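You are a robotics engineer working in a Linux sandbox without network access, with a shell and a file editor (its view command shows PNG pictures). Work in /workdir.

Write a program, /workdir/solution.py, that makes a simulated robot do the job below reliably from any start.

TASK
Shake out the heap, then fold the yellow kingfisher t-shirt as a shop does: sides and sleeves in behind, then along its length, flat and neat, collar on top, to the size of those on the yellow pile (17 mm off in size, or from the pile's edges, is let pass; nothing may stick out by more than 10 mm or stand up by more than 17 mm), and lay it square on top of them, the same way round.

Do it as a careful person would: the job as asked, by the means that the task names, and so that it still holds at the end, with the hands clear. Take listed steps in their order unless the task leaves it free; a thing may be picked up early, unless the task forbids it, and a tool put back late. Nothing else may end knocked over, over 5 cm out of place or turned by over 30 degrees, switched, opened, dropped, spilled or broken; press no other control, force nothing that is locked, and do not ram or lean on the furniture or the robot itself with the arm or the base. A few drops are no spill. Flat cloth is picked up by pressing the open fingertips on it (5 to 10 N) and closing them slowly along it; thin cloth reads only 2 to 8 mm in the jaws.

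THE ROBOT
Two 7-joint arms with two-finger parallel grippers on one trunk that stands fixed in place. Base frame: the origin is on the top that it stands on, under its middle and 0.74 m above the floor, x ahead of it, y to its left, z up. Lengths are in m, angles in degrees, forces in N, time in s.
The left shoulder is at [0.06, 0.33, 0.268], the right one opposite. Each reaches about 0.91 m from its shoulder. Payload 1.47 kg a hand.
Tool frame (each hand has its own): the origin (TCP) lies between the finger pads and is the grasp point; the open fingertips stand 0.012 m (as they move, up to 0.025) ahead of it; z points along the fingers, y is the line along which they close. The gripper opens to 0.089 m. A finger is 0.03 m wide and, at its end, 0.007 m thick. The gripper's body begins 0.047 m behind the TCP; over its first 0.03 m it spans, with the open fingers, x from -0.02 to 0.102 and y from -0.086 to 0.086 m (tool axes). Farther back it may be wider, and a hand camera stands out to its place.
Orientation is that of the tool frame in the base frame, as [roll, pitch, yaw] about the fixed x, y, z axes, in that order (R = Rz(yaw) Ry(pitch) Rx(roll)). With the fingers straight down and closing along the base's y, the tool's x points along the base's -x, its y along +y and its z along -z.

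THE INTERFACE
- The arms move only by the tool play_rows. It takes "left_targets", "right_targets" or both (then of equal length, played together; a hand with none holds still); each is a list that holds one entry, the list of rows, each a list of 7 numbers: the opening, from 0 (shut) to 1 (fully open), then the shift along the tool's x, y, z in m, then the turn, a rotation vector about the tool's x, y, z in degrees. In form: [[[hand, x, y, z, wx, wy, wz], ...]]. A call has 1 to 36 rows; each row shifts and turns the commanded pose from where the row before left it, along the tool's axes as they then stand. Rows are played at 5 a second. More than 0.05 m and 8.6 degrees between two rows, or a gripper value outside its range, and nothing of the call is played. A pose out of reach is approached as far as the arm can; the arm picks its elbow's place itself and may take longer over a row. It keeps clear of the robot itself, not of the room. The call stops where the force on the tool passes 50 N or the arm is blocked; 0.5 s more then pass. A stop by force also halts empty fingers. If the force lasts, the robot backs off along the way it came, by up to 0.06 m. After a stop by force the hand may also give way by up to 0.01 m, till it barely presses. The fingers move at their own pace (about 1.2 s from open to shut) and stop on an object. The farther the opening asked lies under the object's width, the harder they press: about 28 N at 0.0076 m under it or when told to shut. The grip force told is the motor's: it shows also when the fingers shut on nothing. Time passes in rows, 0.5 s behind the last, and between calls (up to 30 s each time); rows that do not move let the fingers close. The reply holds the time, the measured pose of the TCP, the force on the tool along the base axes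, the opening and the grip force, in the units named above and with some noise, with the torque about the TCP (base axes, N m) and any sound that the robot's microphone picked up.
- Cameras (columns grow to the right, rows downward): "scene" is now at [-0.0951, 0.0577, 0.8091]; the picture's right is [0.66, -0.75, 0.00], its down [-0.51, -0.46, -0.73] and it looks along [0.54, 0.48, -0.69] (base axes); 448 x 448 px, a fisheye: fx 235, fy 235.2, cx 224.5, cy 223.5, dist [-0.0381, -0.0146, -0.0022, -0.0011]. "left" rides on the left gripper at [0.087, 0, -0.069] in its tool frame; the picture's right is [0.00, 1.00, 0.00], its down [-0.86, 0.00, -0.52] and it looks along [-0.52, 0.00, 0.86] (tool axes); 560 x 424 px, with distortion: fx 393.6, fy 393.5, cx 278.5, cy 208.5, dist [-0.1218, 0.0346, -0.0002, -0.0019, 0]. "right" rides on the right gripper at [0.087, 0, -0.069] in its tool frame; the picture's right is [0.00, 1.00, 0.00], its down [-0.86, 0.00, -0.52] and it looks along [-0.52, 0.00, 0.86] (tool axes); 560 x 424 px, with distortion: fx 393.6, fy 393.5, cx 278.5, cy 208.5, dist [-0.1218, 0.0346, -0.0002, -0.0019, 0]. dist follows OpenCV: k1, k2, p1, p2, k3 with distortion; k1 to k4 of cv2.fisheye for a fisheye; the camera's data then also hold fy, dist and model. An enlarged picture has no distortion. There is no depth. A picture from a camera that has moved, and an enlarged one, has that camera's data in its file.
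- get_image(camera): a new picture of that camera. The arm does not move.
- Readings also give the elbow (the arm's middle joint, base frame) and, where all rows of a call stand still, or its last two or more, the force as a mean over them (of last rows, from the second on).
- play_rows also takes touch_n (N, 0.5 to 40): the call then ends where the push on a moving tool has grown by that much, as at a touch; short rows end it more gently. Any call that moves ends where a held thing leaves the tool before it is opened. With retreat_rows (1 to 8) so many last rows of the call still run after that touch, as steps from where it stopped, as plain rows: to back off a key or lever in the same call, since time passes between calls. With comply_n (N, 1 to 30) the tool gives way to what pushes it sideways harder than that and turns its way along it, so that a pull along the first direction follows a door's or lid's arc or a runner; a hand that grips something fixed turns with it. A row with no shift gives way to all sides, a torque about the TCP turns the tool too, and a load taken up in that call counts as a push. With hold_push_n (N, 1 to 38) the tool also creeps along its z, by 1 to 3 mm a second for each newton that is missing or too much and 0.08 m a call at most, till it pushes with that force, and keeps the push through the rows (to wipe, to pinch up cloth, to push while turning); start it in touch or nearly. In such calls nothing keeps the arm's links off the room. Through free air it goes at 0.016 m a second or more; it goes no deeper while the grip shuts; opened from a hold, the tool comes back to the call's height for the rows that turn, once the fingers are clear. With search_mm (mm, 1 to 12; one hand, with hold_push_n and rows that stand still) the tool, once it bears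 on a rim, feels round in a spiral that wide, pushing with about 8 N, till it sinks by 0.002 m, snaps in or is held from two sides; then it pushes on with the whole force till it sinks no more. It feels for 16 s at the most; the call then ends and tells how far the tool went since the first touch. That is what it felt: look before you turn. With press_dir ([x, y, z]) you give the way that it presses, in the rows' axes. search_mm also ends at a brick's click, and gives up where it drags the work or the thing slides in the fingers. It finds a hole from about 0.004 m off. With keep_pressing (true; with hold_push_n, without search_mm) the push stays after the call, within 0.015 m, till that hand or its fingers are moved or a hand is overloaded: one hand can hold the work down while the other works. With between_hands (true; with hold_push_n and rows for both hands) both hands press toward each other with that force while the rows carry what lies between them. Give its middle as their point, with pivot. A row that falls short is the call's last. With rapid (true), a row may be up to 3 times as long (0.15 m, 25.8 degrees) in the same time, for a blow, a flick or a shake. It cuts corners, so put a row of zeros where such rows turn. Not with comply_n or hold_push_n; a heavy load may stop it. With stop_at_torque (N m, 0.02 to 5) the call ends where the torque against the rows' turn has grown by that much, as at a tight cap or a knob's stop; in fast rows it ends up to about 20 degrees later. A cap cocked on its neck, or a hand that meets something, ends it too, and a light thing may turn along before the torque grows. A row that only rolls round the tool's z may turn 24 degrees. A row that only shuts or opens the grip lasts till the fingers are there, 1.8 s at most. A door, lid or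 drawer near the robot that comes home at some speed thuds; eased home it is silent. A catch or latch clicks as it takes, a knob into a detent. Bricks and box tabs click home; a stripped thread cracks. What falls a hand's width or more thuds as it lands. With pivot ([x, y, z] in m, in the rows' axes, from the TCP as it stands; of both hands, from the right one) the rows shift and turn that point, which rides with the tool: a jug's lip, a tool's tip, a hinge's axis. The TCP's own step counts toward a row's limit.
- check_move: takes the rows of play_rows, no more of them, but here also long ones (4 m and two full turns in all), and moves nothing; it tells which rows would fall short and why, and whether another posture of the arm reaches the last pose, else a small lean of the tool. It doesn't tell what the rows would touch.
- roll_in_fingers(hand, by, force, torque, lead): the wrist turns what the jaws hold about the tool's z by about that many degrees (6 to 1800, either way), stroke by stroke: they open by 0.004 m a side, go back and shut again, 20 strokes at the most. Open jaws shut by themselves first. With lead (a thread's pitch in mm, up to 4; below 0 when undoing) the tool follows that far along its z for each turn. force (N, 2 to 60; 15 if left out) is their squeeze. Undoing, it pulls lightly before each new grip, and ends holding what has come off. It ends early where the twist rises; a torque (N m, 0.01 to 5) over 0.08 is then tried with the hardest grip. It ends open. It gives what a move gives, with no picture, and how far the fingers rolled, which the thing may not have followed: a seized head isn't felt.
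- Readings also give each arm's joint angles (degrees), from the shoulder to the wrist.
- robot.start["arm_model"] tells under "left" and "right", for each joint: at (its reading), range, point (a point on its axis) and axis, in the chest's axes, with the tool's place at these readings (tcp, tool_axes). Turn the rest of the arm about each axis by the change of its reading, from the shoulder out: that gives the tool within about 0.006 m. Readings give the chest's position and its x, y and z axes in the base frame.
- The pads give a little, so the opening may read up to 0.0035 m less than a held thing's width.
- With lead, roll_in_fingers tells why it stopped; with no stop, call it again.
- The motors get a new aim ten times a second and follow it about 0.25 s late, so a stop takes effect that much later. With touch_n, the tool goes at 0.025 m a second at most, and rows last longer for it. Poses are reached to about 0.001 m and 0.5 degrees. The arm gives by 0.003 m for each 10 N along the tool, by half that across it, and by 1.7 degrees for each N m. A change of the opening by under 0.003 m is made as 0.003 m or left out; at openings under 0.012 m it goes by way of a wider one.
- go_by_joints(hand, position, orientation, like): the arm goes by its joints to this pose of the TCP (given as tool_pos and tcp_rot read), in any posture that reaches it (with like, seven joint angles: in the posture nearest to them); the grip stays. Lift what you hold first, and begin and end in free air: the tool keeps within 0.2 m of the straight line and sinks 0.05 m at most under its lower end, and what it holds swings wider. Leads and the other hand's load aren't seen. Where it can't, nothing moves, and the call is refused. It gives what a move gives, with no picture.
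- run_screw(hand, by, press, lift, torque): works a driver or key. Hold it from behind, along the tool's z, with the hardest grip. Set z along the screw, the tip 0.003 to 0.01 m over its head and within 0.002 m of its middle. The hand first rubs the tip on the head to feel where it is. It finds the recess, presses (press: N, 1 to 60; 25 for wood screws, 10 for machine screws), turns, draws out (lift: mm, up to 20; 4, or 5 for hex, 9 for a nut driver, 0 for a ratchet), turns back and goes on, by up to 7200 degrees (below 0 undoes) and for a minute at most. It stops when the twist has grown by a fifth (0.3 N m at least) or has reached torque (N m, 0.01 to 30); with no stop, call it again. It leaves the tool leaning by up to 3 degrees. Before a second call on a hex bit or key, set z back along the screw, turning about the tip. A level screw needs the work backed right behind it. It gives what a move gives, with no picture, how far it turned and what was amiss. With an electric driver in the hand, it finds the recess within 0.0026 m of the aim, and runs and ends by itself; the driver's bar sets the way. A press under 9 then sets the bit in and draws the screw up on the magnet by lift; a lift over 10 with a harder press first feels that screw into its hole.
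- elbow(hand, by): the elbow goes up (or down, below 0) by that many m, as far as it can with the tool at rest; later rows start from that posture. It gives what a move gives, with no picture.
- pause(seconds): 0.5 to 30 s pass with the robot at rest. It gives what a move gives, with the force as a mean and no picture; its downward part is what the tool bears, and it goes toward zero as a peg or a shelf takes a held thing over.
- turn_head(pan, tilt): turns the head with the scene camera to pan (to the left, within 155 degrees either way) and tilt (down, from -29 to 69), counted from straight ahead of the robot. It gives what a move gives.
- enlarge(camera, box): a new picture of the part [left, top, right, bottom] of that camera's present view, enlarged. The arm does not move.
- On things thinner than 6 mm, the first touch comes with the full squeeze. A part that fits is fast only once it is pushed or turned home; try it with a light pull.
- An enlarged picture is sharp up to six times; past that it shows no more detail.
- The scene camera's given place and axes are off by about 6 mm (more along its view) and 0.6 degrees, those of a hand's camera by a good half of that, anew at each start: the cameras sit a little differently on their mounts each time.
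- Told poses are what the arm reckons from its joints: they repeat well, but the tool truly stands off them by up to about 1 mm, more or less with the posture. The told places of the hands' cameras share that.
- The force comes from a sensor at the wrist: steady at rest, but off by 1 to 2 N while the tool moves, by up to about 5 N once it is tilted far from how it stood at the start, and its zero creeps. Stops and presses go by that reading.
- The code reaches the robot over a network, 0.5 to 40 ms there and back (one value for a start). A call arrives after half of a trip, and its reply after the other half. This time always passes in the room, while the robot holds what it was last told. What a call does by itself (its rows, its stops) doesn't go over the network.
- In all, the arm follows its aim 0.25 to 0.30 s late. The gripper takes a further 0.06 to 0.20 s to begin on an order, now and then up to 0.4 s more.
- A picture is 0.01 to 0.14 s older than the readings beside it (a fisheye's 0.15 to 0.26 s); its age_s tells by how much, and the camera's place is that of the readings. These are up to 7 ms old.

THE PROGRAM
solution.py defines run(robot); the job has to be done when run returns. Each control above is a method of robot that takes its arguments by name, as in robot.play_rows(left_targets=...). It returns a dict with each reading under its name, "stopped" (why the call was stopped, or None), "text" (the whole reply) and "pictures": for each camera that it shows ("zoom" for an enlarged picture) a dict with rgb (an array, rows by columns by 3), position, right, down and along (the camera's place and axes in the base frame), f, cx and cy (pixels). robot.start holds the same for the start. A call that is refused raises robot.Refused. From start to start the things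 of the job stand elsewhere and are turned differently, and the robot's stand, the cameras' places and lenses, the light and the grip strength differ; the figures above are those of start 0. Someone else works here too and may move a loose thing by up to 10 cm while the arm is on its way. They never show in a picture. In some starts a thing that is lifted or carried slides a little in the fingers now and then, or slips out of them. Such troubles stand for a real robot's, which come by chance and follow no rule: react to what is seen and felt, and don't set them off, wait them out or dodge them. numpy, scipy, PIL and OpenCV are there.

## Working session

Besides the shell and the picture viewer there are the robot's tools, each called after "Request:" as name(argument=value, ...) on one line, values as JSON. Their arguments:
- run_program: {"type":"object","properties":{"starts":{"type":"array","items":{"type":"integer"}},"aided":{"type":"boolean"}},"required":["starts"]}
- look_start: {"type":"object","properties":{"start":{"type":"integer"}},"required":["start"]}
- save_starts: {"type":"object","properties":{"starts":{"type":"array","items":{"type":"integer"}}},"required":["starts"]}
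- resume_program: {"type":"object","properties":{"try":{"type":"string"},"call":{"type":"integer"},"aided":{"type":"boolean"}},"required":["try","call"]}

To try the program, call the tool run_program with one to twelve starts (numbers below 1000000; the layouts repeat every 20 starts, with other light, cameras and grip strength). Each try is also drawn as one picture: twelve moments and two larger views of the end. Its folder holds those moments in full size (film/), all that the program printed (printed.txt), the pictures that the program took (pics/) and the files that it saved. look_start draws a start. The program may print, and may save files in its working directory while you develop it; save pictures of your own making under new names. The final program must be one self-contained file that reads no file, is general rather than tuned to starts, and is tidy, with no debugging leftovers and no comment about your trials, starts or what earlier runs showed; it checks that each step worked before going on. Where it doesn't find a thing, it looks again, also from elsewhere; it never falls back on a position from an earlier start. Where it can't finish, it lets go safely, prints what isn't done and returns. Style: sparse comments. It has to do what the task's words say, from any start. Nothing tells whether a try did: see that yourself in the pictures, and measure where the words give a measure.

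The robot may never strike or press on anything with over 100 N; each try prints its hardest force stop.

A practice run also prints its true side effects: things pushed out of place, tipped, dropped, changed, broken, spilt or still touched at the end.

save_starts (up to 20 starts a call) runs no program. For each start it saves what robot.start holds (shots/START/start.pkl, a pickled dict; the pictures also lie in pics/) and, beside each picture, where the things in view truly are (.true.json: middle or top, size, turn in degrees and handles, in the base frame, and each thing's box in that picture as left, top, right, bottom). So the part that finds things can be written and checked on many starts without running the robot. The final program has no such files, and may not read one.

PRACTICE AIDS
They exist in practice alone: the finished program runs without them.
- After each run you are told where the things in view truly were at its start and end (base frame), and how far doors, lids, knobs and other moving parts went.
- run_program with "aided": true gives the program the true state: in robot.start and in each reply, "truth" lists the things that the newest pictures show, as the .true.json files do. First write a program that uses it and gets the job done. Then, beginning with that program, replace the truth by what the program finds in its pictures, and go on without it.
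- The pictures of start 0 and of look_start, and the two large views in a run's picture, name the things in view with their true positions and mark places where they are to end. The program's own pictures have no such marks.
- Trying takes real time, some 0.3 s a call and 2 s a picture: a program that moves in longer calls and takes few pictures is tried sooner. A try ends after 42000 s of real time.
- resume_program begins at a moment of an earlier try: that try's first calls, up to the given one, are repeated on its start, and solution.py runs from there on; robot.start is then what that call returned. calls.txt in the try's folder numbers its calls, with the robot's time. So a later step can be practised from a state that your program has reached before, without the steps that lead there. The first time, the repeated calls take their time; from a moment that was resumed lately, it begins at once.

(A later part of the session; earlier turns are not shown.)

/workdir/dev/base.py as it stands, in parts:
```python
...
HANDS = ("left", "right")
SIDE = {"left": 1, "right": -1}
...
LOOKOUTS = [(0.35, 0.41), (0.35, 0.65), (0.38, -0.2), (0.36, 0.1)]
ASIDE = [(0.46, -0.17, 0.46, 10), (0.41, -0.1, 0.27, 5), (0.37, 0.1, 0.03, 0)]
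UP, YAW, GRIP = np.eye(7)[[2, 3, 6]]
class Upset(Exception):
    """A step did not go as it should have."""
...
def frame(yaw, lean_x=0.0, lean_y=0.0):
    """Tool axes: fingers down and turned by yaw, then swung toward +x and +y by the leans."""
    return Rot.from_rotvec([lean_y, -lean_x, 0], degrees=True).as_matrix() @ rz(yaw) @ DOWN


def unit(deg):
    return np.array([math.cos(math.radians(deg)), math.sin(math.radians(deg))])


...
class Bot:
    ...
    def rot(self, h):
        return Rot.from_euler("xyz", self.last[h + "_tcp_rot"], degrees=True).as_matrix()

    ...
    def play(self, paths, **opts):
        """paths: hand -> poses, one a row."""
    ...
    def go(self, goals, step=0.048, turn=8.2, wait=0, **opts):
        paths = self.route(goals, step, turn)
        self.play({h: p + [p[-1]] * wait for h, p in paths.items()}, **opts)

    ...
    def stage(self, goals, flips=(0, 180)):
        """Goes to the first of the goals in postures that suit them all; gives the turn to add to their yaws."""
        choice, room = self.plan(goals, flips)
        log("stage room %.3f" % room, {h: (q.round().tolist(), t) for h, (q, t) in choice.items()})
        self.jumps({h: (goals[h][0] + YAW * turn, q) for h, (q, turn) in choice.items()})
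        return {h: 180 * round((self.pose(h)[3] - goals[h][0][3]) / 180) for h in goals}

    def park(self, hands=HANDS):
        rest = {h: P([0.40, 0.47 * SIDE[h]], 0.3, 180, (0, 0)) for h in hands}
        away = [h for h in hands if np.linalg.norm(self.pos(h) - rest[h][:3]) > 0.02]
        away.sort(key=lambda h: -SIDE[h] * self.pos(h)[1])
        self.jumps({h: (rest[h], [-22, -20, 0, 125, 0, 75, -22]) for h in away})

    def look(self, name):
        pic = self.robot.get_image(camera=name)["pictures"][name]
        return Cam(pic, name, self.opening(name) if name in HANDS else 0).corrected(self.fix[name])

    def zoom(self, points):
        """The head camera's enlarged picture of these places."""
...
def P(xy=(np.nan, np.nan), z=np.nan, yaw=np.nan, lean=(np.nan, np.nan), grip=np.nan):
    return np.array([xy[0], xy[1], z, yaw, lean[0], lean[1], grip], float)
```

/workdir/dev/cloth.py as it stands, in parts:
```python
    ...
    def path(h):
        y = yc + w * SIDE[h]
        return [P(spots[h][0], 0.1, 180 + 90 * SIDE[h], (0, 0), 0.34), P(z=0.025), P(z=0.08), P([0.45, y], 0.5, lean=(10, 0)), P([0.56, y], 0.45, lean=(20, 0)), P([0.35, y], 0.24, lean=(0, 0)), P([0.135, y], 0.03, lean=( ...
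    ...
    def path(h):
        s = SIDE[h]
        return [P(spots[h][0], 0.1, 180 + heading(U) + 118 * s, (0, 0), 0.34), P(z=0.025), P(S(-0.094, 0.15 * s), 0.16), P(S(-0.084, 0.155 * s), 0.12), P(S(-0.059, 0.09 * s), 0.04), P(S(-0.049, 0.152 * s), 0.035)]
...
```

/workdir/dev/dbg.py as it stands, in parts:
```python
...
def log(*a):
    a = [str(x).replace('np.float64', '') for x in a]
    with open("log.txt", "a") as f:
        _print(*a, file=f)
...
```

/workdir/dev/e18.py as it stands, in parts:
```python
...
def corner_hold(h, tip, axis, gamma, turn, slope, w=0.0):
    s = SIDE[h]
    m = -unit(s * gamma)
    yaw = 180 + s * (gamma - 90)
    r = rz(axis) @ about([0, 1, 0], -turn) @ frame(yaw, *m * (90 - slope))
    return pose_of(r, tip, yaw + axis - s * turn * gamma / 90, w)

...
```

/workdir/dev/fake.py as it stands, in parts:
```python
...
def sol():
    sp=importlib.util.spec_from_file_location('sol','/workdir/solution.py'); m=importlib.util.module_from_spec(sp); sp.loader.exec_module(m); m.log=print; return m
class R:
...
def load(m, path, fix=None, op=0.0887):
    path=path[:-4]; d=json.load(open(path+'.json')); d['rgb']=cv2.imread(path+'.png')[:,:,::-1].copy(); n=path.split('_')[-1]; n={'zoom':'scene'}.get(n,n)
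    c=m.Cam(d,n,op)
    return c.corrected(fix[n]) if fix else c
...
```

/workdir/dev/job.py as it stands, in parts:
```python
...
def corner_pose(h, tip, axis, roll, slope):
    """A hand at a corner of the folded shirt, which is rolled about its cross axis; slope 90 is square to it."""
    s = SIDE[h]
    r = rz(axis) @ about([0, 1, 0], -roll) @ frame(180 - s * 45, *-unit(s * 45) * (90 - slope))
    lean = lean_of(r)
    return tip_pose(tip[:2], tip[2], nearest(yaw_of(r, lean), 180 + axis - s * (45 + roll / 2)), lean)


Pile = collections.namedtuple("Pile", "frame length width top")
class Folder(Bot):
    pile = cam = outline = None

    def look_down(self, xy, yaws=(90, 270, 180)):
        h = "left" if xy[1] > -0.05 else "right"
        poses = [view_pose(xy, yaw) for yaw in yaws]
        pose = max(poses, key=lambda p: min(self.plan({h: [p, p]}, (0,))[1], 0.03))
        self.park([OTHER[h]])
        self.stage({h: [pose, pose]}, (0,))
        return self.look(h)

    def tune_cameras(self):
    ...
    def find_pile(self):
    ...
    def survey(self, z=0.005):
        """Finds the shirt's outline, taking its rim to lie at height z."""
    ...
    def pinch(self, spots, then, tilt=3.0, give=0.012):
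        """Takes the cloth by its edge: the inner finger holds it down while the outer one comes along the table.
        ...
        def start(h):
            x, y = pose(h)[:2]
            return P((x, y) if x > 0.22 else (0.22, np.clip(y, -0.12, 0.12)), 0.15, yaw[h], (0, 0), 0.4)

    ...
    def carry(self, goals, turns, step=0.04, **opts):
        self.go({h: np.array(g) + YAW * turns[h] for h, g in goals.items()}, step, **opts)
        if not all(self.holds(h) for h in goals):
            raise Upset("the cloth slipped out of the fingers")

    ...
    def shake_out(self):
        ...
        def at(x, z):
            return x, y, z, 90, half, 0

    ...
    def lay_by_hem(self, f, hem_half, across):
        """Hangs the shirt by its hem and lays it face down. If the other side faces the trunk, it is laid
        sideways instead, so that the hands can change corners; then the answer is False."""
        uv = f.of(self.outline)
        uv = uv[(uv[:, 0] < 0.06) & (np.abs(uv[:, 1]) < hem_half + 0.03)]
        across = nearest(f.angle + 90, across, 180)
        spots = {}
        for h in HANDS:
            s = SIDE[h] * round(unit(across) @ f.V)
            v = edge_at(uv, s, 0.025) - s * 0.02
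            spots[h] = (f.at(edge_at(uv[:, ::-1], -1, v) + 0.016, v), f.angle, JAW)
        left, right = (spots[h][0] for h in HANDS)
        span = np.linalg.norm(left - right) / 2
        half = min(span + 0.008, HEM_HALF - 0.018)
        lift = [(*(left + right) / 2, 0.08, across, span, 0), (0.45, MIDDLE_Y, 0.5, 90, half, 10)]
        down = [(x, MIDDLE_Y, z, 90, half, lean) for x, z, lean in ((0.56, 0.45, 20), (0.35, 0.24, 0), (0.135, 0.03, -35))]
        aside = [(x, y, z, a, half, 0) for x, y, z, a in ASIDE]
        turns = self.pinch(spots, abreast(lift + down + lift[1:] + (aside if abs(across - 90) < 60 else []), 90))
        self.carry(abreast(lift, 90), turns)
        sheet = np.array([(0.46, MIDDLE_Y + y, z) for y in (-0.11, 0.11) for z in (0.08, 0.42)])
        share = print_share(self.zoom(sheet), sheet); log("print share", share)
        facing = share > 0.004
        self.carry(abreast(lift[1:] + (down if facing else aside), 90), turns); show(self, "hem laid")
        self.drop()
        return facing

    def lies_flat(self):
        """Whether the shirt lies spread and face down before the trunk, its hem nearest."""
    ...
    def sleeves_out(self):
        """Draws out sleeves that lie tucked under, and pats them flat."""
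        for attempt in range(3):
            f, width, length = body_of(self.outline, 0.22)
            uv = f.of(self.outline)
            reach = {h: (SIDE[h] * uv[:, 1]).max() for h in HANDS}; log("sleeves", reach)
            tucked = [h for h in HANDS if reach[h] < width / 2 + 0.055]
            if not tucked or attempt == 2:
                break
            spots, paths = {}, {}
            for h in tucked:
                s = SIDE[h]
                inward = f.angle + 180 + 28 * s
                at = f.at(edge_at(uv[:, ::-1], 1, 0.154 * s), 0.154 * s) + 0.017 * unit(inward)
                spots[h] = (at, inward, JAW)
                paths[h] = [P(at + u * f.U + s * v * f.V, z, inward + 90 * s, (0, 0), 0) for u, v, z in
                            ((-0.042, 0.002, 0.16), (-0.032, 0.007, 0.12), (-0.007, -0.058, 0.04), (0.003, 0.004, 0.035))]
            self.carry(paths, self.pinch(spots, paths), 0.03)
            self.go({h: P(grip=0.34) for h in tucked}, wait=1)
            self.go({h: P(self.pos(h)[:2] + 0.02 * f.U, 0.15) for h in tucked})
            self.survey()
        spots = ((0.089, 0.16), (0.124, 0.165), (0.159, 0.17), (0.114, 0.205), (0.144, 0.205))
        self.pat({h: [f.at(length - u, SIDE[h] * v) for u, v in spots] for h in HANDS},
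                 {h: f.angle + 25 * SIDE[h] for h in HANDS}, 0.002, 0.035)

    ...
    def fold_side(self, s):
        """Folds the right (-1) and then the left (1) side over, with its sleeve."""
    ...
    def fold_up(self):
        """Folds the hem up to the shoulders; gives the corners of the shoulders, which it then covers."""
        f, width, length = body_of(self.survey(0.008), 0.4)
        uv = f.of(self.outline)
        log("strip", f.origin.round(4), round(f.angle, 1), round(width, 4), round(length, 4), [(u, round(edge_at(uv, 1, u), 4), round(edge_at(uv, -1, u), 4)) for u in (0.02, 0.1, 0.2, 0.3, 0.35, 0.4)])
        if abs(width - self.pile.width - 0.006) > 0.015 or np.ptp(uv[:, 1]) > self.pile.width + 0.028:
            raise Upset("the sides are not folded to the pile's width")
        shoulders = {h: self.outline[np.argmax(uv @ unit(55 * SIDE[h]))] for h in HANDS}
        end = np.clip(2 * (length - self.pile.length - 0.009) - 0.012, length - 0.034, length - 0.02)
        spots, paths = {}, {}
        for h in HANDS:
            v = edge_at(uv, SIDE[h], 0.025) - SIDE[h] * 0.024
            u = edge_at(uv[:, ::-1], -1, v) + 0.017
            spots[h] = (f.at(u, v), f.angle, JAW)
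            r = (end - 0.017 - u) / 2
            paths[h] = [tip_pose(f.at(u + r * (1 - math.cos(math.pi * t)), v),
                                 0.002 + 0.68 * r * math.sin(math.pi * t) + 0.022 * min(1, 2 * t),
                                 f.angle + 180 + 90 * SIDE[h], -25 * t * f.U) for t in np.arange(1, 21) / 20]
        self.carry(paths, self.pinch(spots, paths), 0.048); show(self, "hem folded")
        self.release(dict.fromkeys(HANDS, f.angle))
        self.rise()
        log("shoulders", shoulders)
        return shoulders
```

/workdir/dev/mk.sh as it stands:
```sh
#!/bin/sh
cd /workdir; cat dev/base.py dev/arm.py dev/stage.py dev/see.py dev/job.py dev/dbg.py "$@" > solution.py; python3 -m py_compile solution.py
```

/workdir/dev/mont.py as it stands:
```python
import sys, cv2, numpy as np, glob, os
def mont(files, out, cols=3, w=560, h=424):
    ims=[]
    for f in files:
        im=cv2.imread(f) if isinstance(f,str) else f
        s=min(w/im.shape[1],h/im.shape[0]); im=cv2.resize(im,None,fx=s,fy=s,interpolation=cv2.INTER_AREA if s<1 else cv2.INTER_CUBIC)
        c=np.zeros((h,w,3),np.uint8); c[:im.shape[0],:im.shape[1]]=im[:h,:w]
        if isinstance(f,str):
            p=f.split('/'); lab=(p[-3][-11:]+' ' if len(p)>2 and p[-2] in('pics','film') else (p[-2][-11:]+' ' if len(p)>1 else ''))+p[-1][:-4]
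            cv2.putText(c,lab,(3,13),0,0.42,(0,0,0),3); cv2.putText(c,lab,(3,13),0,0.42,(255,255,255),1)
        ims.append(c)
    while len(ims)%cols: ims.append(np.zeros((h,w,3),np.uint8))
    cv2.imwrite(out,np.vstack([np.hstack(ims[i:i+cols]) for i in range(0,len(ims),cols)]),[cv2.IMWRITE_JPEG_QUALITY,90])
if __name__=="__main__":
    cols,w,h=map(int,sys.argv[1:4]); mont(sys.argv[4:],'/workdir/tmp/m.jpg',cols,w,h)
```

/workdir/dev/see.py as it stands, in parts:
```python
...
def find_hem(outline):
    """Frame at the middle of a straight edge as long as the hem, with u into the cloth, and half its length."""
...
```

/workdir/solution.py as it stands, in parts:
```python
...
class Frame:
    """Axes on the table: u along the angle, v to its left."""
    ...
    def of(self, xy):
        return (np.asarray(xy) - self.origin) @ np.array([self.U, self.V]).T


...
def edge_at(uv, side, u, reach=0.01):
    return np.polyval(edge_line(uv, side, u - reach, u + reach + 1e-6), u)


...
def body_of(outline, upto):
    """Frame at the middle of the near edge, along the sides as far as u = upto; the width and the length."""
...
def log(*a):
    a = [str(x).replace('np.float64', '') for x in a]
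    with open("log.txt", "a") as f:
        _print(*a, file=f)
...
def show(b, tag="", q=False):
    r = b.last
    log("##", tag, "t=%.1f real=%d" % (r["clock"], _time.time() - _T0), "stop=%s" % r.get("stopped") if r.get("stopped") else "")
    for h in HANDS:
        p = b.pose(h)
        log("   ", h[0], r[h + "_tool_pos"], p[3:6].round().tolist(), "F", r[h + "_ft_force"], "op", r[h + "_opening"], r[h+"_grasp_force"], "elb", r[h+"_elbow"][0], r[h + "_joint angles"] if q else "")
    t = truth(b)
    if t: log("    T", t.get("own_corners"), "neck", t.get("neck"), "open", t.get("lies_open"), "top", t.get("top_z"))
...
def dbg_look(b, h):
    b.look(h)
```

```bash
cd /workdir; python3 - <<'E'
s=open('dev/base.py').read()
s=s.replace("ASIDE = [(0.46, -0.17, 0.46, 10), (0.41, -0.1, 0.27, 5), (0.37, 0.1, 0.03, 0)]","ASIDE = [(0.48, -0.15, 0.42, 60, 25), (0.4, -0.09, 0.24, 20, 20), (0.37, 0.02, 0.12, 0, 10), (0.37, 0.12, 0.03, 0, 0)]")
open('dev/base.py','w').write(s)
s=open('dev/job.py').read()
s=s.replace("aside = [(x, y, z, a, half, 0) for x, y, z, a in ASIDE]","aside = [(x, y, z, a, half, lean) for x, y, z, a, lean in ASIDE]")
s=s.replace("    pile = cam = outline = None\n","    pile = cam = outline = shoulders = None\n    shaken = False\n")
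s=s.replace('''        shoulders = {h: self.outline''','''        self.shoulders = {h: self.outline''').replace('''        log("shoulders", shoulders)
        return shoulders
''','').replace('Folds the hem up to the shoulders; gives the corners of the shoulders, which it then covers.','Folds the hem up to the shoulders, whose corners it then covers.')
s+='''
    def stack(self):
        """Takes all layers at the collar's end, turns the shirt over in the air and lays it on the pile."""
        self.find_pile()
        f, width, length = body_of(self.survey(0.012), 0.17)
        log("package", f.origin.round(4), round(f.angle, 1), round(width, 4), round(length, 4))
        if abs(length - self.pile.length - 0.006) > 0.02:
            raise Upset("the shirt is not folded to the pile's length")
        uv = f.of(self.outline)
        shoulders = {h: f.of(self.shoulders[h]) for h in HANDS}
        hang = min(p[0] for p in shoulders.values()) - 0.02
        spots, offset = {}, {}
        for h, s in SIDE.items():
            offset[h] = s * (min(s * edge_at(uv, s, hang - 0.005), s * shoulders[h][1] + 0.004) - 0.022)
            reach = ((uv[s * uv[:, 1] > 0.06] - (hang, offset[h])) @ unit(45 * s)).max()
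            spots[h] = (f.at(hang, offset[h]), f.angle + 180 + 45 * s, np.clip(reach + 0.008, 0.04, 0.06))
        log("corners", shoulders, hang, offset, spots)
        pile, top = self.pile.frame, self.pile.top
        high = top + hang + 0.045
        lift, lay = {}, {}
        for h in HANDS:
            slope = 0 if h == "left" else 30
            lift[h] = [corner_pose(h, (*f.at(hang - back, offset[h]), z), f.angle, roll, 80 + t * (slope - 80))
                       for back, z, roll, t in ((0, 0.03, 10, 0.25), (0.02, 0.09, 30, 0.55), (0.06, 0.16, 60, 0.85), (0.09, high, 85, 1))]
            lift[h].append(corner_pose(h, (*pile.at(length / 2, offset[h]), high), pile.angle, 95, slope))
            lay[h] = []
            for t in np.arange(13) / 12:
                back, up = np.abs(unit(90 - 90 * t)) ** 1.2
                tip = (*pile.at(length / 2 - (hang + 0.002) * back, offset[h]), top + 0.018 + (hang - 0.018) * up)
                lay[h].append(corner_pose(h, tip, pile.angle, 100 + 75 * t, slope - (35 + slope) * t))
        turns = self.pinch(spots, {h: lift[h] + lay[h][::3] for h in HANDS}, 10, 0.003)
        for h in HANDS: dbg_look(self, h)
        self.carry({h: lift[h][:-1] for h in HANDS}, turns, 0.03); show(self, "lifted")
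        self.zoom([(0.45, y, z) for y in (-0.2, 0.2) for z in (0, 0.35)])
        self.carry({h: lift[h][-1:] for h in HANDS}, turns, 0.03, wait=2)
        self.carry(lay, turns, 0.03); show(self, "laid", True)
        steps = ((0, 0.1), (0.002, 0.18), (0.008, 0.2), (0.018, 0.2), (0.03, 0.2), (0.06, 0.2))
        self.play({h: [self.aim[h] + np.r_[-d * self.rot(h)[:, 2], 0, 0, 0, g] for d, g in steps] for h in HANDS})
        self.go({"left": P(z=0.25, lean=(0, 0)), "right": P((0.4, 0.05), 0.25, lean=(0, 0))}); show(self, "released")
'''
open('dev/job.py','w').write(s)
E
cat > dev/main.py <<'E'

def dump(job, tag):
    p = job.pile
    log("STATE", tag, repr(dict(fix={k: v.round(6).tolist() for k, v in job.fix.items()},
        pile=[p.frame.origin.round(5).tolist(), round(float(p.frame.angle), 3), *map(float, p[1:])],
        shoulders=job.shoulders and {h: v.tolist() for h, v in job.shoulders.items()})))

def end_views(job):
    C = job.pile.frame.origin
    job.look_down(C, [90])
    job.stage({"left": [P(C + [0, -0.25], 0.11, 270, (0, 85), 0.34)] * 2}, (0,)); job.look("left")
    show(job, "end"); log(job.last.get("truth"))
    job.park()

def run(robot):
    job = Folder(robot)
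    steps = [("spread", job.spread), ("sleeves", job.sleeves_out), ("right", lambda: job.fold_side(-1)), ("left", lambda: job.fold_side(1)),
             ("up", job.fold_up), ("stack", job.stack), ("views", lambda: end_views(job))]
    names = [n for n, _ in steps]
    if STATE:
        job.head = job.look("scene"); job.shaken = True
        job.fix = {k: np.array(v) for k, v in STATE["fix"].items()}
        o, a, *rest = STATE["pile"]; job.pile = Pile(Frame(o, a), *rest)
        job.shoulders = STATE["shoulders"] and {h: np.array(v) for h, v in STATE["shoulders"].items()}
        if FROM == "sleeves": job.survey()
    else:
        job.tune_cameras(); job.find_pile(); log([t for t in job.last.get("truth") or [] if t["name"].startswith("folded")][-1:])
    for name, step in steps[names.index(FROM):names.index(TO) + 1]:
        dump(job, "before %s clock %.1f" % (name, job.last["clock"]))
        try:
            step()
        except Upset as why:
            log("UPSET in", name, why); show(job, "upset", True)
            job.look("scene")
            return
    dump(job, "end clock %.1f" % job.last["clock"])
    job.survey() if TO != "views" else None
E
cat > dev/go.sh <<'E'
#!/bin/sh
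# usage: go.sh FROM TO [rundir]   (state taken from the rundir's log, line 'before FROM')
cd /workdir
st=None
[ -n "$3" ] && st=$(grep -E "^STATE (before $1|end)" $3/log.txt | head -1 | sed 's/^[^{]*//')
printf '\nFROM, TO = "%s", "%s"\nSTATE = %s\n' "$1" "$2" "$st" > tmp/args.py
dev/mk.sh dev/main.py tmp/args.py
E
chmod +x dev/go.sh; dev/go.sh spread views; python3 -m pyflakes solution.py 2>/dev/null | head; cat > tmp/t11.py <<'E'
import sys,time; sys.path.insert(0,'/workdir/dev')
import fake, numpy as np
m=fake.sol()
exec(open('/workdir/dev/e18.py').read().split('def pinch')[0], m.__dict__)
for h in m.HANDS:
    for roll,sl in ((0,80),(60,20),(100,0),(175,-35)):
        print(np.abs(m.corner_hold(h,np.array([.4,.1,.2]),5,45,roll,sl)-m.corner_pose(h,(.4,.1,.2),5,roll,sl)).max())
E
python3 tmp/t11.py
```

```text
5.551115123125783e-17
0.0
1.3877787807814457e-17
0.0
5.551115123125783e-17
0.0
0.0
0.0
```

```bash
cd /workdir; cat > dev/mock.py <<'E'
import sys,glob,json,pickle,cv2,numpy as np; sys.path.insert(0,'/workdir/dev')
import fake
from scipy.spatial.transform import Rotation as Rot
def pic(path):
    d=json.load(open(path[:-4]+'.json')); d['rgb']=cv2.imread(path)[:,:,::-1].copy(); return d
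class Mock:
    class Refused(Exception): pass
    def __init__(s):
        s.start=pickle.load(open('/workdir/shots/0/start.pkl','rb')); s.r={k:v for k,v in s.start.items() if k!='pictures'}; s.scene=None; s.hand=None; s.rows=0; s.t=0
    def reply(s): return dict(s.r,stopped=None,text='',pictures={},clock=s.t)
    def turn_head(s,**k): return s.reply()
    def go_by_joints(s,hand,position,orientation,like):
        s.r[hand+'_tool_pos']=list(position); s.r[hand+'_tcp_rot']=list(orientation); s.r[hand+'_joint angles']=list(like); return s.reply()
    def play_rows(s,rapid=False,**k):
        ns=set()
        for h in ('left','right'):
            if h+'_targets' not in k: continue
            rows=k[h+'_targets'][0]; assert 1<=len(rows)<=36; ns.add(len(rows))
            p=np.array(s.r[h+'_tool_pos'],float); R=Rot.from_euler('xyz',s.r[h+'_tcp_rot'],degrees=True)
            for r in rows:
                assert np.linalg.norm(r[1:4])<=0.05*(3 if rapid else 1) and np.linalg.norm(r[4:])<=8.6*(3 if rapid else 1) and 0<=r[0]<=1,r
                p=p+R.apply(r[1:4]); R=R*Rot.from_rotvec(r[4:],degrees=True); assert p[2]>0.012,p
            s.r[h+'_tool_pos']=p.tolist(); s.r[h+'_tcp_rot']=R.as_euler('xyz',degrees=True).tolist(); s.r[h+'_opening']=max(0.003,r[0]*0.0887)
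        assert len(ns)==1; s.t+=0.2*ns.pop()+0.5
        return s.reply()
    def get_image(s,camera):
        return dict(s.reply(),pictures={camera:pic(s.scene if camera=='scene' else s.hand.pop(0) if len(s.hand)>1 else s.hand[0])})
    def enlarge(s,camera,box): return dict(s.reply(),pictures={'zoom':pic(s.scene)})
E
cat > tmp/dry.py <<'E'
import sys; sys.path.insert(0,'/workdir/dev')
from mock import *
m=fake.sol(); m.show=lambda b,t='',q=0: print('##',t,round(b.last['clock'],1)); m.dbg_look=lambda b,h:0
r=Mock(); j=m.Folder(r); j.fix=pickle.load(open('tmp/fix.pkl','rb'))[0]
P='runs/023_start0/pics/'
r.scene=P+'006_zoom.png'; j.head=j.look('scene')
r.hand=[P+'028_left.png',P+'025_left.png']; j.find_pile()
j.pile=j.pile._replace(top=0.054,width=0.178,length=0.217); j.find_pile=lambda:0
r.hand=[P+'020_left.png']; j.survey(); print(j.lies_flat()); j.shake_out()
z=lambda d:sorted(glob.glob('runs/%s/pics/*zoom.png'%d))
r.scene=z('004_start0')[-1]; j.survey(); print(j.lies_flat()); print(j.lay_by_hem(*m.find_hem(j.outline),75))
r.scene=z('017_start0')[1]; j.survey(); print(j.lies_flat()); j.sleeves_out()
r.scene=z('018_start0')[0]; j.fold_side(-1)
r.scene=z('018_start0')[1]; j.fold_side(1)
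r.scene=z('019_start0')[0]; j.fold_up()
r.scene=z('019_start0')[1]; j.stack()
E
python3 tmp/dry.py 2>&1 | sed 's/np.float64//g' | cut -c1-230
```

```text
stage room 0.088 {'left': ([-38.0, -21.0, 0.0, 113.0, 16.0, 100.0, -127.0], (0.0))}
stage room 0.083 {'left': ([-16.0, -30.0, 0.0, 122.0, 19.0, 93.0, -105.0], (0.0))}
height 0.052000000000000005 0.47905653019734135
pile [0.366  0.3927] -3.9 [0.2174 0.1777 0.052 ]
## survey 0
hem misfit 0.3
False
stage room 0.085 {'left': ([67.0, -53.0, -25.0, 134.0, -7.0, 80.0, -42.0], (0.0))}
stage room 0.045 {'left': ([29.0, -11.0, 0.0, 142.0, 0.0, 48.0, -54.0], (0.0)), 'right': ([66.0, -9.0, 0.0, 141.0, -0.0, 49.0, 126.0], (0.0))}
## pressed 2.4
## shut 4.9
## stretched 14.2
## survey 22.0
hem misfit 0.24
flat? [ 0.2825 -0.0291] -1.5 0.3268 [0.279 0.28 ]
False
hem misfit 0.24
stage room 0.023 {'left': ([18.0, -26.0, 25.0, 153.0, 14.0, 51.0, -59.0], (-180.0)), 'right': ([87.0, -50.0, -50.0, 158.0, -40.0, 66.0, -20.0], (180.0))}
## pressed 24.4
## shut 26.9
print share 0.003342352379436575
## hem laid 35.7
False
## survey 38.1
hem misfit 0.16
flat? [ 0.1035 -0.0224] -1.6 0.3257 [0.4471 0.4361]
True
sleeves {'left': (0.21558514890597386), 'right': (0.20541993446528065)}
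stage room 0.040 {'left': ([25.0, 9.0, 0.0, 120.0, -0.0, 51.0, -38.0], (-180.0)), 'right': ([19.0, 2.0, 0.0, 129.0, -0.0, 50.0, 138.0], (0.0))}
## pressed 40.5
## shut 43.0
## survey 48.3
sleeves {'left': (0.21558514890597386), 'right': (0.20541993446528065)}
stage room 0.040 {'left': ([25.0, 9.0, 0.0, 120.0, -0.0, 51.0, -38.0], (-180.0)), 'right': ([19.0, 2.0, 0.0, 129.0, -0.0, 50.0, 138.0], (0.0))}
## pressed 50.7
## shut 53.2
## survey 58.5
sleeves {'left': (0.21558514890597386), 'right': (0.20541993446528065)}
stage room 0.047 {'left': ([27.0, 3.0, 0.0, 128.0, 0.0, 49.0, 50.0], (0.0)), 'right': ([19.0, -3.0, 0.0, 135.0, -0.0, 48.0, 46.0], (0.0))}
## patted 65.3
## survey 65.3
side -1 [ 0.109  -0.0243] -0.9 0.3254 0.4412 line [ 0.1376 -0.1147] [ 0.4774 -0.1241]
   cuff [ 0.3198 -0.2347] hem [ 0.0271 -0.145 ]
stage room 0.023 {'left': ([0.0, 23.0, 75.0, 121.0, -27.0, 56.0, 89.0], (0.0)), 'right': ([12.0, -15.0, 0.0, 146.0, -0.0, 49.0, 43.0], (0.0))}
## pressed 67.9
## shut 70.4
## folded 73.3
## patted 87.8
## survey 87.8
side 1 [ 0.1208 -0.0015] -0.6 0.2454 0.4382 line [0.1515 0.0573] [0.4914 0.0621]
   cuff [0.3289 0.2002] hem [0.0286 0.1083]
stage room 0.016 {'left': ([20.0, -6.0, 0.0, 137.0, 0.0, 49.0, 50.0], (0.0)), 'right': ([0.0, 23.0, 75.0, 121.0, -27.0, 56.0, 91.0], (0.0))}
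## pressed 90.2
## shut 92.7
## folded 95.6
## patted 109.9
## survey 109.9
strip [ 0.1286 -0.0179] 0.9 0.1757 0.4341 [(0.02, (0.0921), (-0.0918)), (0.1, (0.0904), (-0.0917)), (0.2, (0.0888), (-0.0859)), (0.3, (0.085), (-0.0821)), (0.35, (0.0821), (-0.0845)), (0.4, (0.0771), (-0.0856))]
stage room 0.010 {'left': ([35.0, -25.0, 25.0, 153.0, 13.0, 51.0, 140.0], (0.0)), 'right': ([32.0, -33.0, 25.0, 158.0, 17.0, 54.0, 133.0], (0.0))}
## pressed 112.5
## shut 115.0
## hem folded 119.5
## survey 122.9
package [ 0.3425 -0.0154] -2.9 0.181 0.2173
corners {'left': array([0.20432797, 0.08790478]), 'right': array([ 0.2092844 , -0.06904564])} 0.18432796853171252 {'left': (0.0673861112730515), 'right': (-0.05104563820396645)} {'left': (array([0.52998633, 0.04252074]), 222.09653
stage room -0.025 {'left': ([51.0, 23.0, -25.0, 102.0, 11.0, 57.0, 154.0], (180.0)), 'right': ([-18.0, 25.0, 50.0, 108.0, -23.0, 58.0, -1.0], (0.0))}
## pressed 125.3
## shut 127.8
## lifted 130.9
## laid 137.9
## released 141.5
```

```bash
cd /workdir; python3 - <<'E'
s=open('dev/job.py').read()
s=s.replace('''        for attempt in range(3):
            f, width, length = body_of(self.outline, 0.22)
''','''        for least in (0.072, 0.048, 0):
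            f, width, length = body_of(self.outline, 0.22)
''').replace("width / 2 + 0.055]","width / 2 + least]").replace("if not tucked or attempt == 2:","if not tucked:")
open('dev/job.py','w').write(s)
E
dev/go.sh spread views
```

```text
(no output)
```

Request:
run_program(starts=[0,1,3], aided=true)

```text
start 0: the program ran to its end; ended at 93 s after 60 calls; force stops 0; side effects: ts tee on the floor; picture: runs/024_start0/film.png
truly, at the start (base frame, m): yellow kingfisher t-shirt middle [0.281, 0.093, 0.032], its own corners (two of the hem, then the upper outer ends) [[0.285, 0.014, 0.001], [0.276, 0.086, 0.001], [0.379, 0.142, 0.001], [0.204, 0.038, 0.001]], the middle of its top edge [0.303, 0.177, 0.005], 21% lying open; folded yellow t-shirt middle [0.368, 0.393, 0.043], turned 86.0 degrees; folded yellow t-shirt middle [0.358, 0.394, 0.022], turned 84.0 degrees; shirt ware board middle [0.363, 0.389, 0.006], turned 85.0 degrees
truly, at the end (base frame, m): yellow kingfisher t-shirt middle [0.452, -0.019, -0.724], its own corners (two of the hem, then the upper outer ends) [[0.56, -0.063, -0.735], [0.518, 0.167, -0.729], [0.419, 0.17, -0.739], [0.473, -0.242, -0.728]], the middle of its top edge [0.44, -0.029, -0.736], 34% lying open; folded yellow t-shirt middle [0.368, 0.393, 0.043], turned 86.0 degrees; folded yellow t-shirt middle [0.358, 0.394, 0.022], turned 84.0 degrees; shirt ware board middle [0.363, 0.389, 0.006], turned 85.0 degrees

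start 1: the program ran to its end; ended at 319 s after 180 calls; force stops 0; side effects: none; picture: runs/024_start1/film.png
truly, at the start (base frame, m): yellow kingfisher t-shirt middle [0.299, 0.087, 0.032], its own corners (two of the hem, then the upper outer ends) [[0.295, 0.166, 0.001], [0.304, 0.094, 0.001], [0.201, 0.038, 0.001], [0.376, 0.142, 0.001]], the middle of its top edge [0.277, 0.003, 0.005], 20% lying open; folded yellow t-shirt middle [0.341, 0.427, 0.043], turned 96.0 degrees; folded yellow t-shirt middle [0.329, 0.418, 0.022], turned 94.0 degrees; shirt ware board middle [0.337, 0.422, 0.006], turned 95.0 degrees
truly, at the end (base frame, m): yellow kingfisher t-shirt middle [0.357, 0.426, 0.068], its own corners (two of the hem, then the upper outer ends) [[0.282, 0.399, 0.066], [0.26, 0.445, 0.071], [0.335, 0.406, 0.059], [0.361, 0.416, 0.073]], the middle of its top edge [0.298, 0.425, 0.06], 27% lying open; folded yellow t-shirt middle [0.342, 0.427, 0.043], turned 96.0 degrees; folded yellow t-shirt middle [0.33, 0.418, 0.022], turned 94.0 degrees; shirt ware board middle [0.337, 0.422, 0.006], turned 95.0 degrees

start 3: the program ran to its end; ended at 295 s after 166 calls; force stops 0; side effects: none; picture: runs/024_start3/film.png
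truly, at the start (base frame, m): yellow kingfisher t-shirt middle [0.281, 0.093, 0.032], its own corners (two of the hem, then the upper outer ends) [[0.285, 0.014, 0.001], [0.276, 0.086, 0.001], [0.379, 0.142, 0.001], [0.204, 0.038, 0.001]], the middle of its top edge [0.303, 0.177, 0.005], 21% lying open; folded yellow t-shirt middle [0.34, 0.417, 0.043], turned 104.0 degrees; folded yellow t-shirt middle [0.33, 0.405, 0.022], turned 102.0 degrees; shirt ware board middle [0.336, 0.411, 0.006], turned 103.0 degrees
truly, at the end (base frame, m): yellow kingfisher t-shirt middle [0.359, 0.419, 0.068], its own corners (two of the hem, then the upper outer ends) [[0.274, 0.379, 0.064], [0.245, 0.41, 0.071], [0.365, 0.385, 0.062], [0.38, 0.434, 0.08]], the middle of its top edge [0.278, 0.409, 0.064], 27% lying open; folded yellow t-shirt middle [0.34, 0.417, 0.043], turned 104.0 degrees; folded yellow t-shirt middle [0.33, 0.405, 0.022], turned 102.0 degrees; shirt ware board middle [0.336, 0.411, 0.006], turned 103.0 degrees
```

```bash
cd /workdir; cut -c1-200 runs/024_start0/log.txt | grep -v "^STATE"; python3 dev/mont.py 5 384 330 $(ls runs/024_start0/pics/*.png | tail -n +10)
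```

```text
stage room 0.082 {'right': ([41.0, -10.0, 0.0, 103.0, -15.0, 100.0, 130.0], (0.0))}
stage room 0.100 {'right': ([8.0, -22.0, 0.0, 117.0, 20.0, 82.0, -84.0], (0.0))}
stage room 0.055 {'left': ([55.0, -2.0, 0.0, 94.0, -12.0, 104.0, 143.0], (0.0))}
stage room 0.083 {'left': ([21.0, -31.0, 0.0, 125.0, 19.0, 79.0, -72.0], (0.0))}
calibration 1167 median mm 0.14 [-1.4  0.1 -0.3 -0.   0.1  0.4  0.9  0.2  0.1 -0.9  0.2  0.1 -0.1 -0.7
 -1.7 -0.2  0.5  0.3]
stage room 0.088 {'left': ([-38.0, -21.0, 0.0, 113.0, 16.0, 100.0, -127.0], (0.0))}
stage room 0.084 {'left': ([-16.0, -30.0, 0.0, 122.0, 19.0, 93.0, -105.0], (0.0))}
height 0.047 0.9962682981560913
pile [0.3666 0.3927] -3.7 [0.2211 0.1794 0.047 ]
[{'name': 'folded yellow t-shirt', 'centre': [0.358, 0.394, 0.022], 'size': [0.189, 0.229, 0.021], 'yaw': 84.0, 'tilt': 0, 'foot_top_z': [0.01, 0.034]}]
## survey t=36.0 real=30 
    l [0.3999, 0.4708, 0.2997] [180.0, -0.0, -0.0] F [0.0, 0.0, 0.2] op 0.0887 0.0 elb 0.0061 
    r [0.3997, -0.4697, 0.2999] [180.0, 0.0, 0.0] F [0.1, 0.6, 0.3] op 0.0887 0.1 elb 0.0031 
    T [[0.285, 0.014, 0.001], [0.276, 0.086, 0.001], [0.379, 0.142, 0.001], [0.204, 0.038, 0.001]] neck [0.303, 0.177, 0.005] open 0.21 top 0.111
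hem misfit 0.3
hem misfit 0.3
stage room 0.084 {'left': ([70.0, -54.0, -25.0, 135.0, -8.0, 80.0, -38.0], (0.0))}
stage room 0.044 {'left': ([29.0, -11.0, 0.0, 142.0, 0.0, 48.0, -56.0], (0.0)), 'right': ([66.0, -9.0, 0.0, 141.0, -0.0, 48.0, 124.0], (0.0))}
## pressed t=49.2 real=45 
    l [0.3953, 0.1449, 0.0268] [95.0, -3.0, -0.0] F [-0.6, -0.6, 5.0] op 0.0333 0.8 elb 0.145 
    r [0.1839, 0.024, 0.0262] [122.0, 3.0, 2.0] F [-0.3, -0.7, 3.6] op 0.0326 0.0 elb 0.09 
    T [[0.285, 0.014, 0.001], [0.276, 0.086, 0.001], [0.378, 0.143, 0.001], [0.205, 0.039, 0.0]] neck [0.303, 0.177, 0.005] open 0.2 top 0.111
## shut t=51.8 real=72 
    l [0.3818, 0.1433, 0.0273] [95.0, -3.0, -0.0] F [1.8, 0.2, 7.8] op 0.0024 7.4 elb 0.136 
    r [0.1979, 0.0337, 0.0268] [122.0, 3.0, 2.0] F [-1.9, -1.8, 8.9] op 0.0027 4.5 elb 0.095 
    T [[0.285, 0.014, 0.001], [0.277, 0.086, 0.001], [0.379, 0.143, 0.0], [0.206, 0.04, 0.0]] neck [0.303, 0.177, 0.005] open 0.2 top 0.111
## stretched t=61.5 real=145 
    l [0.42, 0.2247, 0.4994] [180.0, 0.0, 0.0] F [-0.5, -3.9, 0.3] op 0.0031 9.2 elb 0.0569 
    r [0.4199, -0.3041, 0.5] [180.0, 0.0, 0.0] F [0.1, 4.3, -0.1] op 0.0037 6.9 elb 0.056 
    T [[0.43, -0.173, 0.203], [0.442, 0.113, 0.206], [0.423, 0.213, 0.468], [0.422, -0.29, 0.469]] neck [0.424, -0.038, 0.407] open 0.17 top 0.492
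stage room 0.075 {'left': ([17.0, -32.0, 0.0, 125.0, 19.0, 81.0, -75.0], (0.0))}
stage room 0.082 {'right': ([41.0, -10.0, 0.0, 103.0, -15.0, 100.0, 130.0], (0.0))}
stage room 0.050 {'left': ([-58.0, 17.0, 0.0, 70.0, 11.0, 110.0, -146.0], (0.0))}
stage room 0.088 {'left': ([-38.0, -21.0, 0.0, 113.0, 16.0, 100.0, -127.0], (0.0))}
UPSET in spread the shirt was not found
## upset t=92.7 real=223 
    l [0.3499, 0.4674, 0.3757] [90.0, 0.0, -20.0] F [-0.2, -0.1, 0.4] op 0.032 0.0 elb 0.0171 [-38.2, -20.9, 0.2, 113.3, 15.9, 99.7, -127.2]
    r [0.4004, -0.4703, 0.3003] [180.0, 0.0, 0.0] F [0.1, 0.0, -0.1] op 0.032 0.0 elb 0.0048 [-21.5, -21.6, -0.7, 126.4, -0.3, 75.1, -22.0]
    T [[0.56, -0.063, -0.735], [0.518, 0.167, -0.729], [0.419, 0.17, -0.739], [0.473, -0.242, -0.728]] neck [0.44, -0.029, -0.736] open 0.34 top -0.68
```

View /workdir/runs/024_start0/film.png

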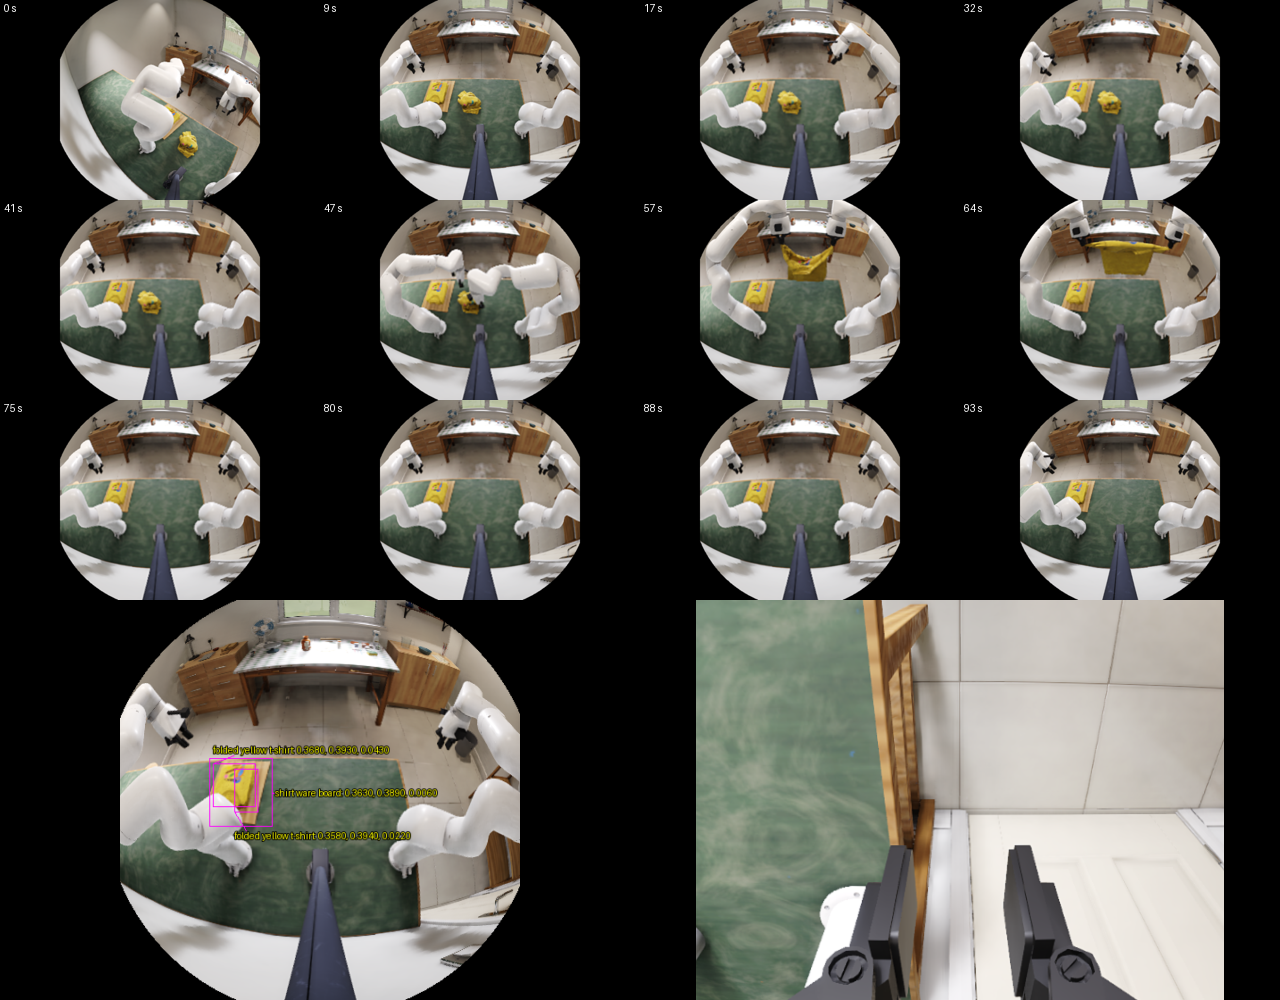

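```bash
cd /workdir; grep -v "^STATE\|^    [lr] \|stage room 0.0[3-9]\|stage room 0.1" runs/024_start1/log.txt | cut -c1-220 | grep -v "^    T" ; python3 dev/mont.py 6 320 300 $(ls runs/024_start1/pics/*.png | tail -n +10 | grep -v scene)
```

```text
calibration 1194 median mm 0.15 [ 1.2 -0.1 -1.6  0.6  0.   0.3 -0.1 -0.4  0.6  0.9  0.4 -2.  -0.3  0.
  2.9 -0.6  0.6 -1.2]
height 0.044 0.9951996914870124
pile [0.3413 0.4246] 6.3 [0.2205 0.1807 0.044 ]
[{'name': 'folded yellow t-shirt', 'centre': [0.329, 0.418, 0.022], 'size': [0.189, 0.229, 0.021], 'yaw': 94.0, 'tilt': 0, 'foot_top_z': [0.01, 0.034]}]
## survey t=35.5 real=32 
hem misfit 0.3
hem misfit 0.3
## pressed t=48.1 real=47 
## shut t=50.7 real=73 
## stretched t=59.6 real=143 
## survey t=75.8 real=211 
hem misfit 0.21
flat? [ 0.31   -0.0545] 15.2 0.3478 [0.3023 0.2369]
hem misfit 0.21
stage room 0.022 {'left': ([18.0, -20.0, 25.0, 149.0, 11.0, 50.0, -55.0], (-180.0)), 'right': ([31.0, -28.0, 0.0, 157.0, -0.0, 51.0, -59.0], (180.0))}
## pressed t=83.7 real=225 
## shut t=86.3 real=246 
print share 0.0
## hem laid t=95.2 real=312 
## survey t=105.2 real=337 
hem misfit 0.22
hem misfit 0.22
stage room 0.012 {'left': ([25.0, -40.0, 25.0, 162.0, 19.0, 57.0, 35.0], (-180.0)), 'right': ([46.0, 38.0, 0.0, 76.0, -0.0, 66.0, 45.0], (0.0))}
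## pressed t=112.3 real=347 
## shut t=114.9 real=370 
print share 0.008658186294624538
## hem laid t=123.8 real=434 
## survey t=133.9 real=457 
hem misfit 0.18
flat? [ 0.102  -0.0073] 0.0 0.3112 [0.445  0.4399]
sleeves {'left': (0.2350332530102211), 'right': (0.221968113442636)}
## pressed t=138.5 real=467 
## shut t=141.1 real=485 
## survey t=149.4 real=529 
sleeves {'left': (0.22972549092501474), 'right': (0.21781889940061247)}
## patted t=162.4 real=557 
## survey t=166.7 real=561 
side -1 [ 0.1022 -0.0071] -0.7 0.3122 0.4197 line [ 0.1311 -0.0989] [ 0.471  -0.1071]
   cuff [ 0.3165 -0.2189] hem [ 0.0237 -0.1417]
stage room 0.018 {'left': ([0.0, 23.0, 75.0, 121.0, -27.0, 56.0, 90.0], (0.0)), 'right': ([17.0, -15.0, 0.0, 146.0, -0.0, 49.0, 48.0], (0.0))}
## pressed t=175.8 real=571 
## shut t=178.4 real=596 
## folded t=181.3 real=623 
## patted t=196.9 real=685 
## survey t=202.7 real=690 
side 1 [0.1022 0.0253] -3.8 0.2593 0.4281 line [0.136  0.0812] [0.4758 0.0685]
   cuff [0.3343 0.2143] hem [0.0152 0.1079]
stage room 0.014 {'left': ([17.0, -8.0, 0.0, 139.0, -0.0, 49.0, 44.0], (0.0)), 'right': ([1.0, 23.0, 75.0, 121.0, -27.0, 56.0, 94.0], (0.0))}
## pressed t=212.2 real=700 
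## shut t=214.8 real=722 
## folded t=217.7 real=746 
## patted t=233.5 real=809 
## survey t=239.2 real=814 
strip [ 0.0987 -0.0115] -2.2 0.1945 0.4292 [(0.02, (0.0874), (-0.0897)), (0.1, (0.0947), (-0.0955)), (0.2, (0.1009), (-0.1005)), (0.3, (0.0995), (-0.0982)), (0.35, (0.096), (-0.0981)), (0.4, (0.0956), (-0.0924))]
stage room 0.011 {'left': ([35.0, -26.0, 25.0, 153.0, 14.0, 51.0, 137.0], (0.0)), 'right': ([33.0, -31.0, 25.0, 157.0, 16.0, 53.0, 137.0], (0.0))}
## pressed t=250.0 real=825 
## shut t=253.1 real=860 
## hem folded t=258.4 real=913 
height 0.046 0.8605868753196242
pile [0.3409 0.4245] 6.3 [0.22   0.1795 0.046 ]
## survey t=275.5 real=940 
package [ 0.3069 -0.0213] -1.8 0.2014 0.2171
corners {'left': array([0.19718871, 0.09556886]), 'right': array([ 0.19892842, -0.08646677])} 0.17718870929634023 {'left': (0.07365566940764043), 'right': (-0.06846677271232685)} {'left': (array([0.48631911, 0.04672822])
stage room -0.044 {'left': ([54.0, 15.0, -25.0, 113.0, 8.0, 54.0, 159.0], (180.0)), 'right': ([-21.0, 13.0, 50.0, 119.0, -13.0, 53.0, -7.0], (0.0))}
## pressed t=284.3 real=954 
## shut t=286.9 real=991 
## lifted t=290.1 real=1030 
## laid t=297.8 real=1118 
## released t=301.4 real=1139 
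## end t=314.7 real=1149 
[{'name': 'yellow kingfisher t-shirt', 'centre': [0.357, 0.426, 0.068], 'corners': [[0.455, 0.334, 0.067], [0.428, 0.54, 0.061], [0.245, 0.497, 0.073], [0.267, 0.332, 0.059]], 'top_z': 0.112, 'own_corners': [[0.282, 0.39
```

View /workdir/tmp/m.jpg

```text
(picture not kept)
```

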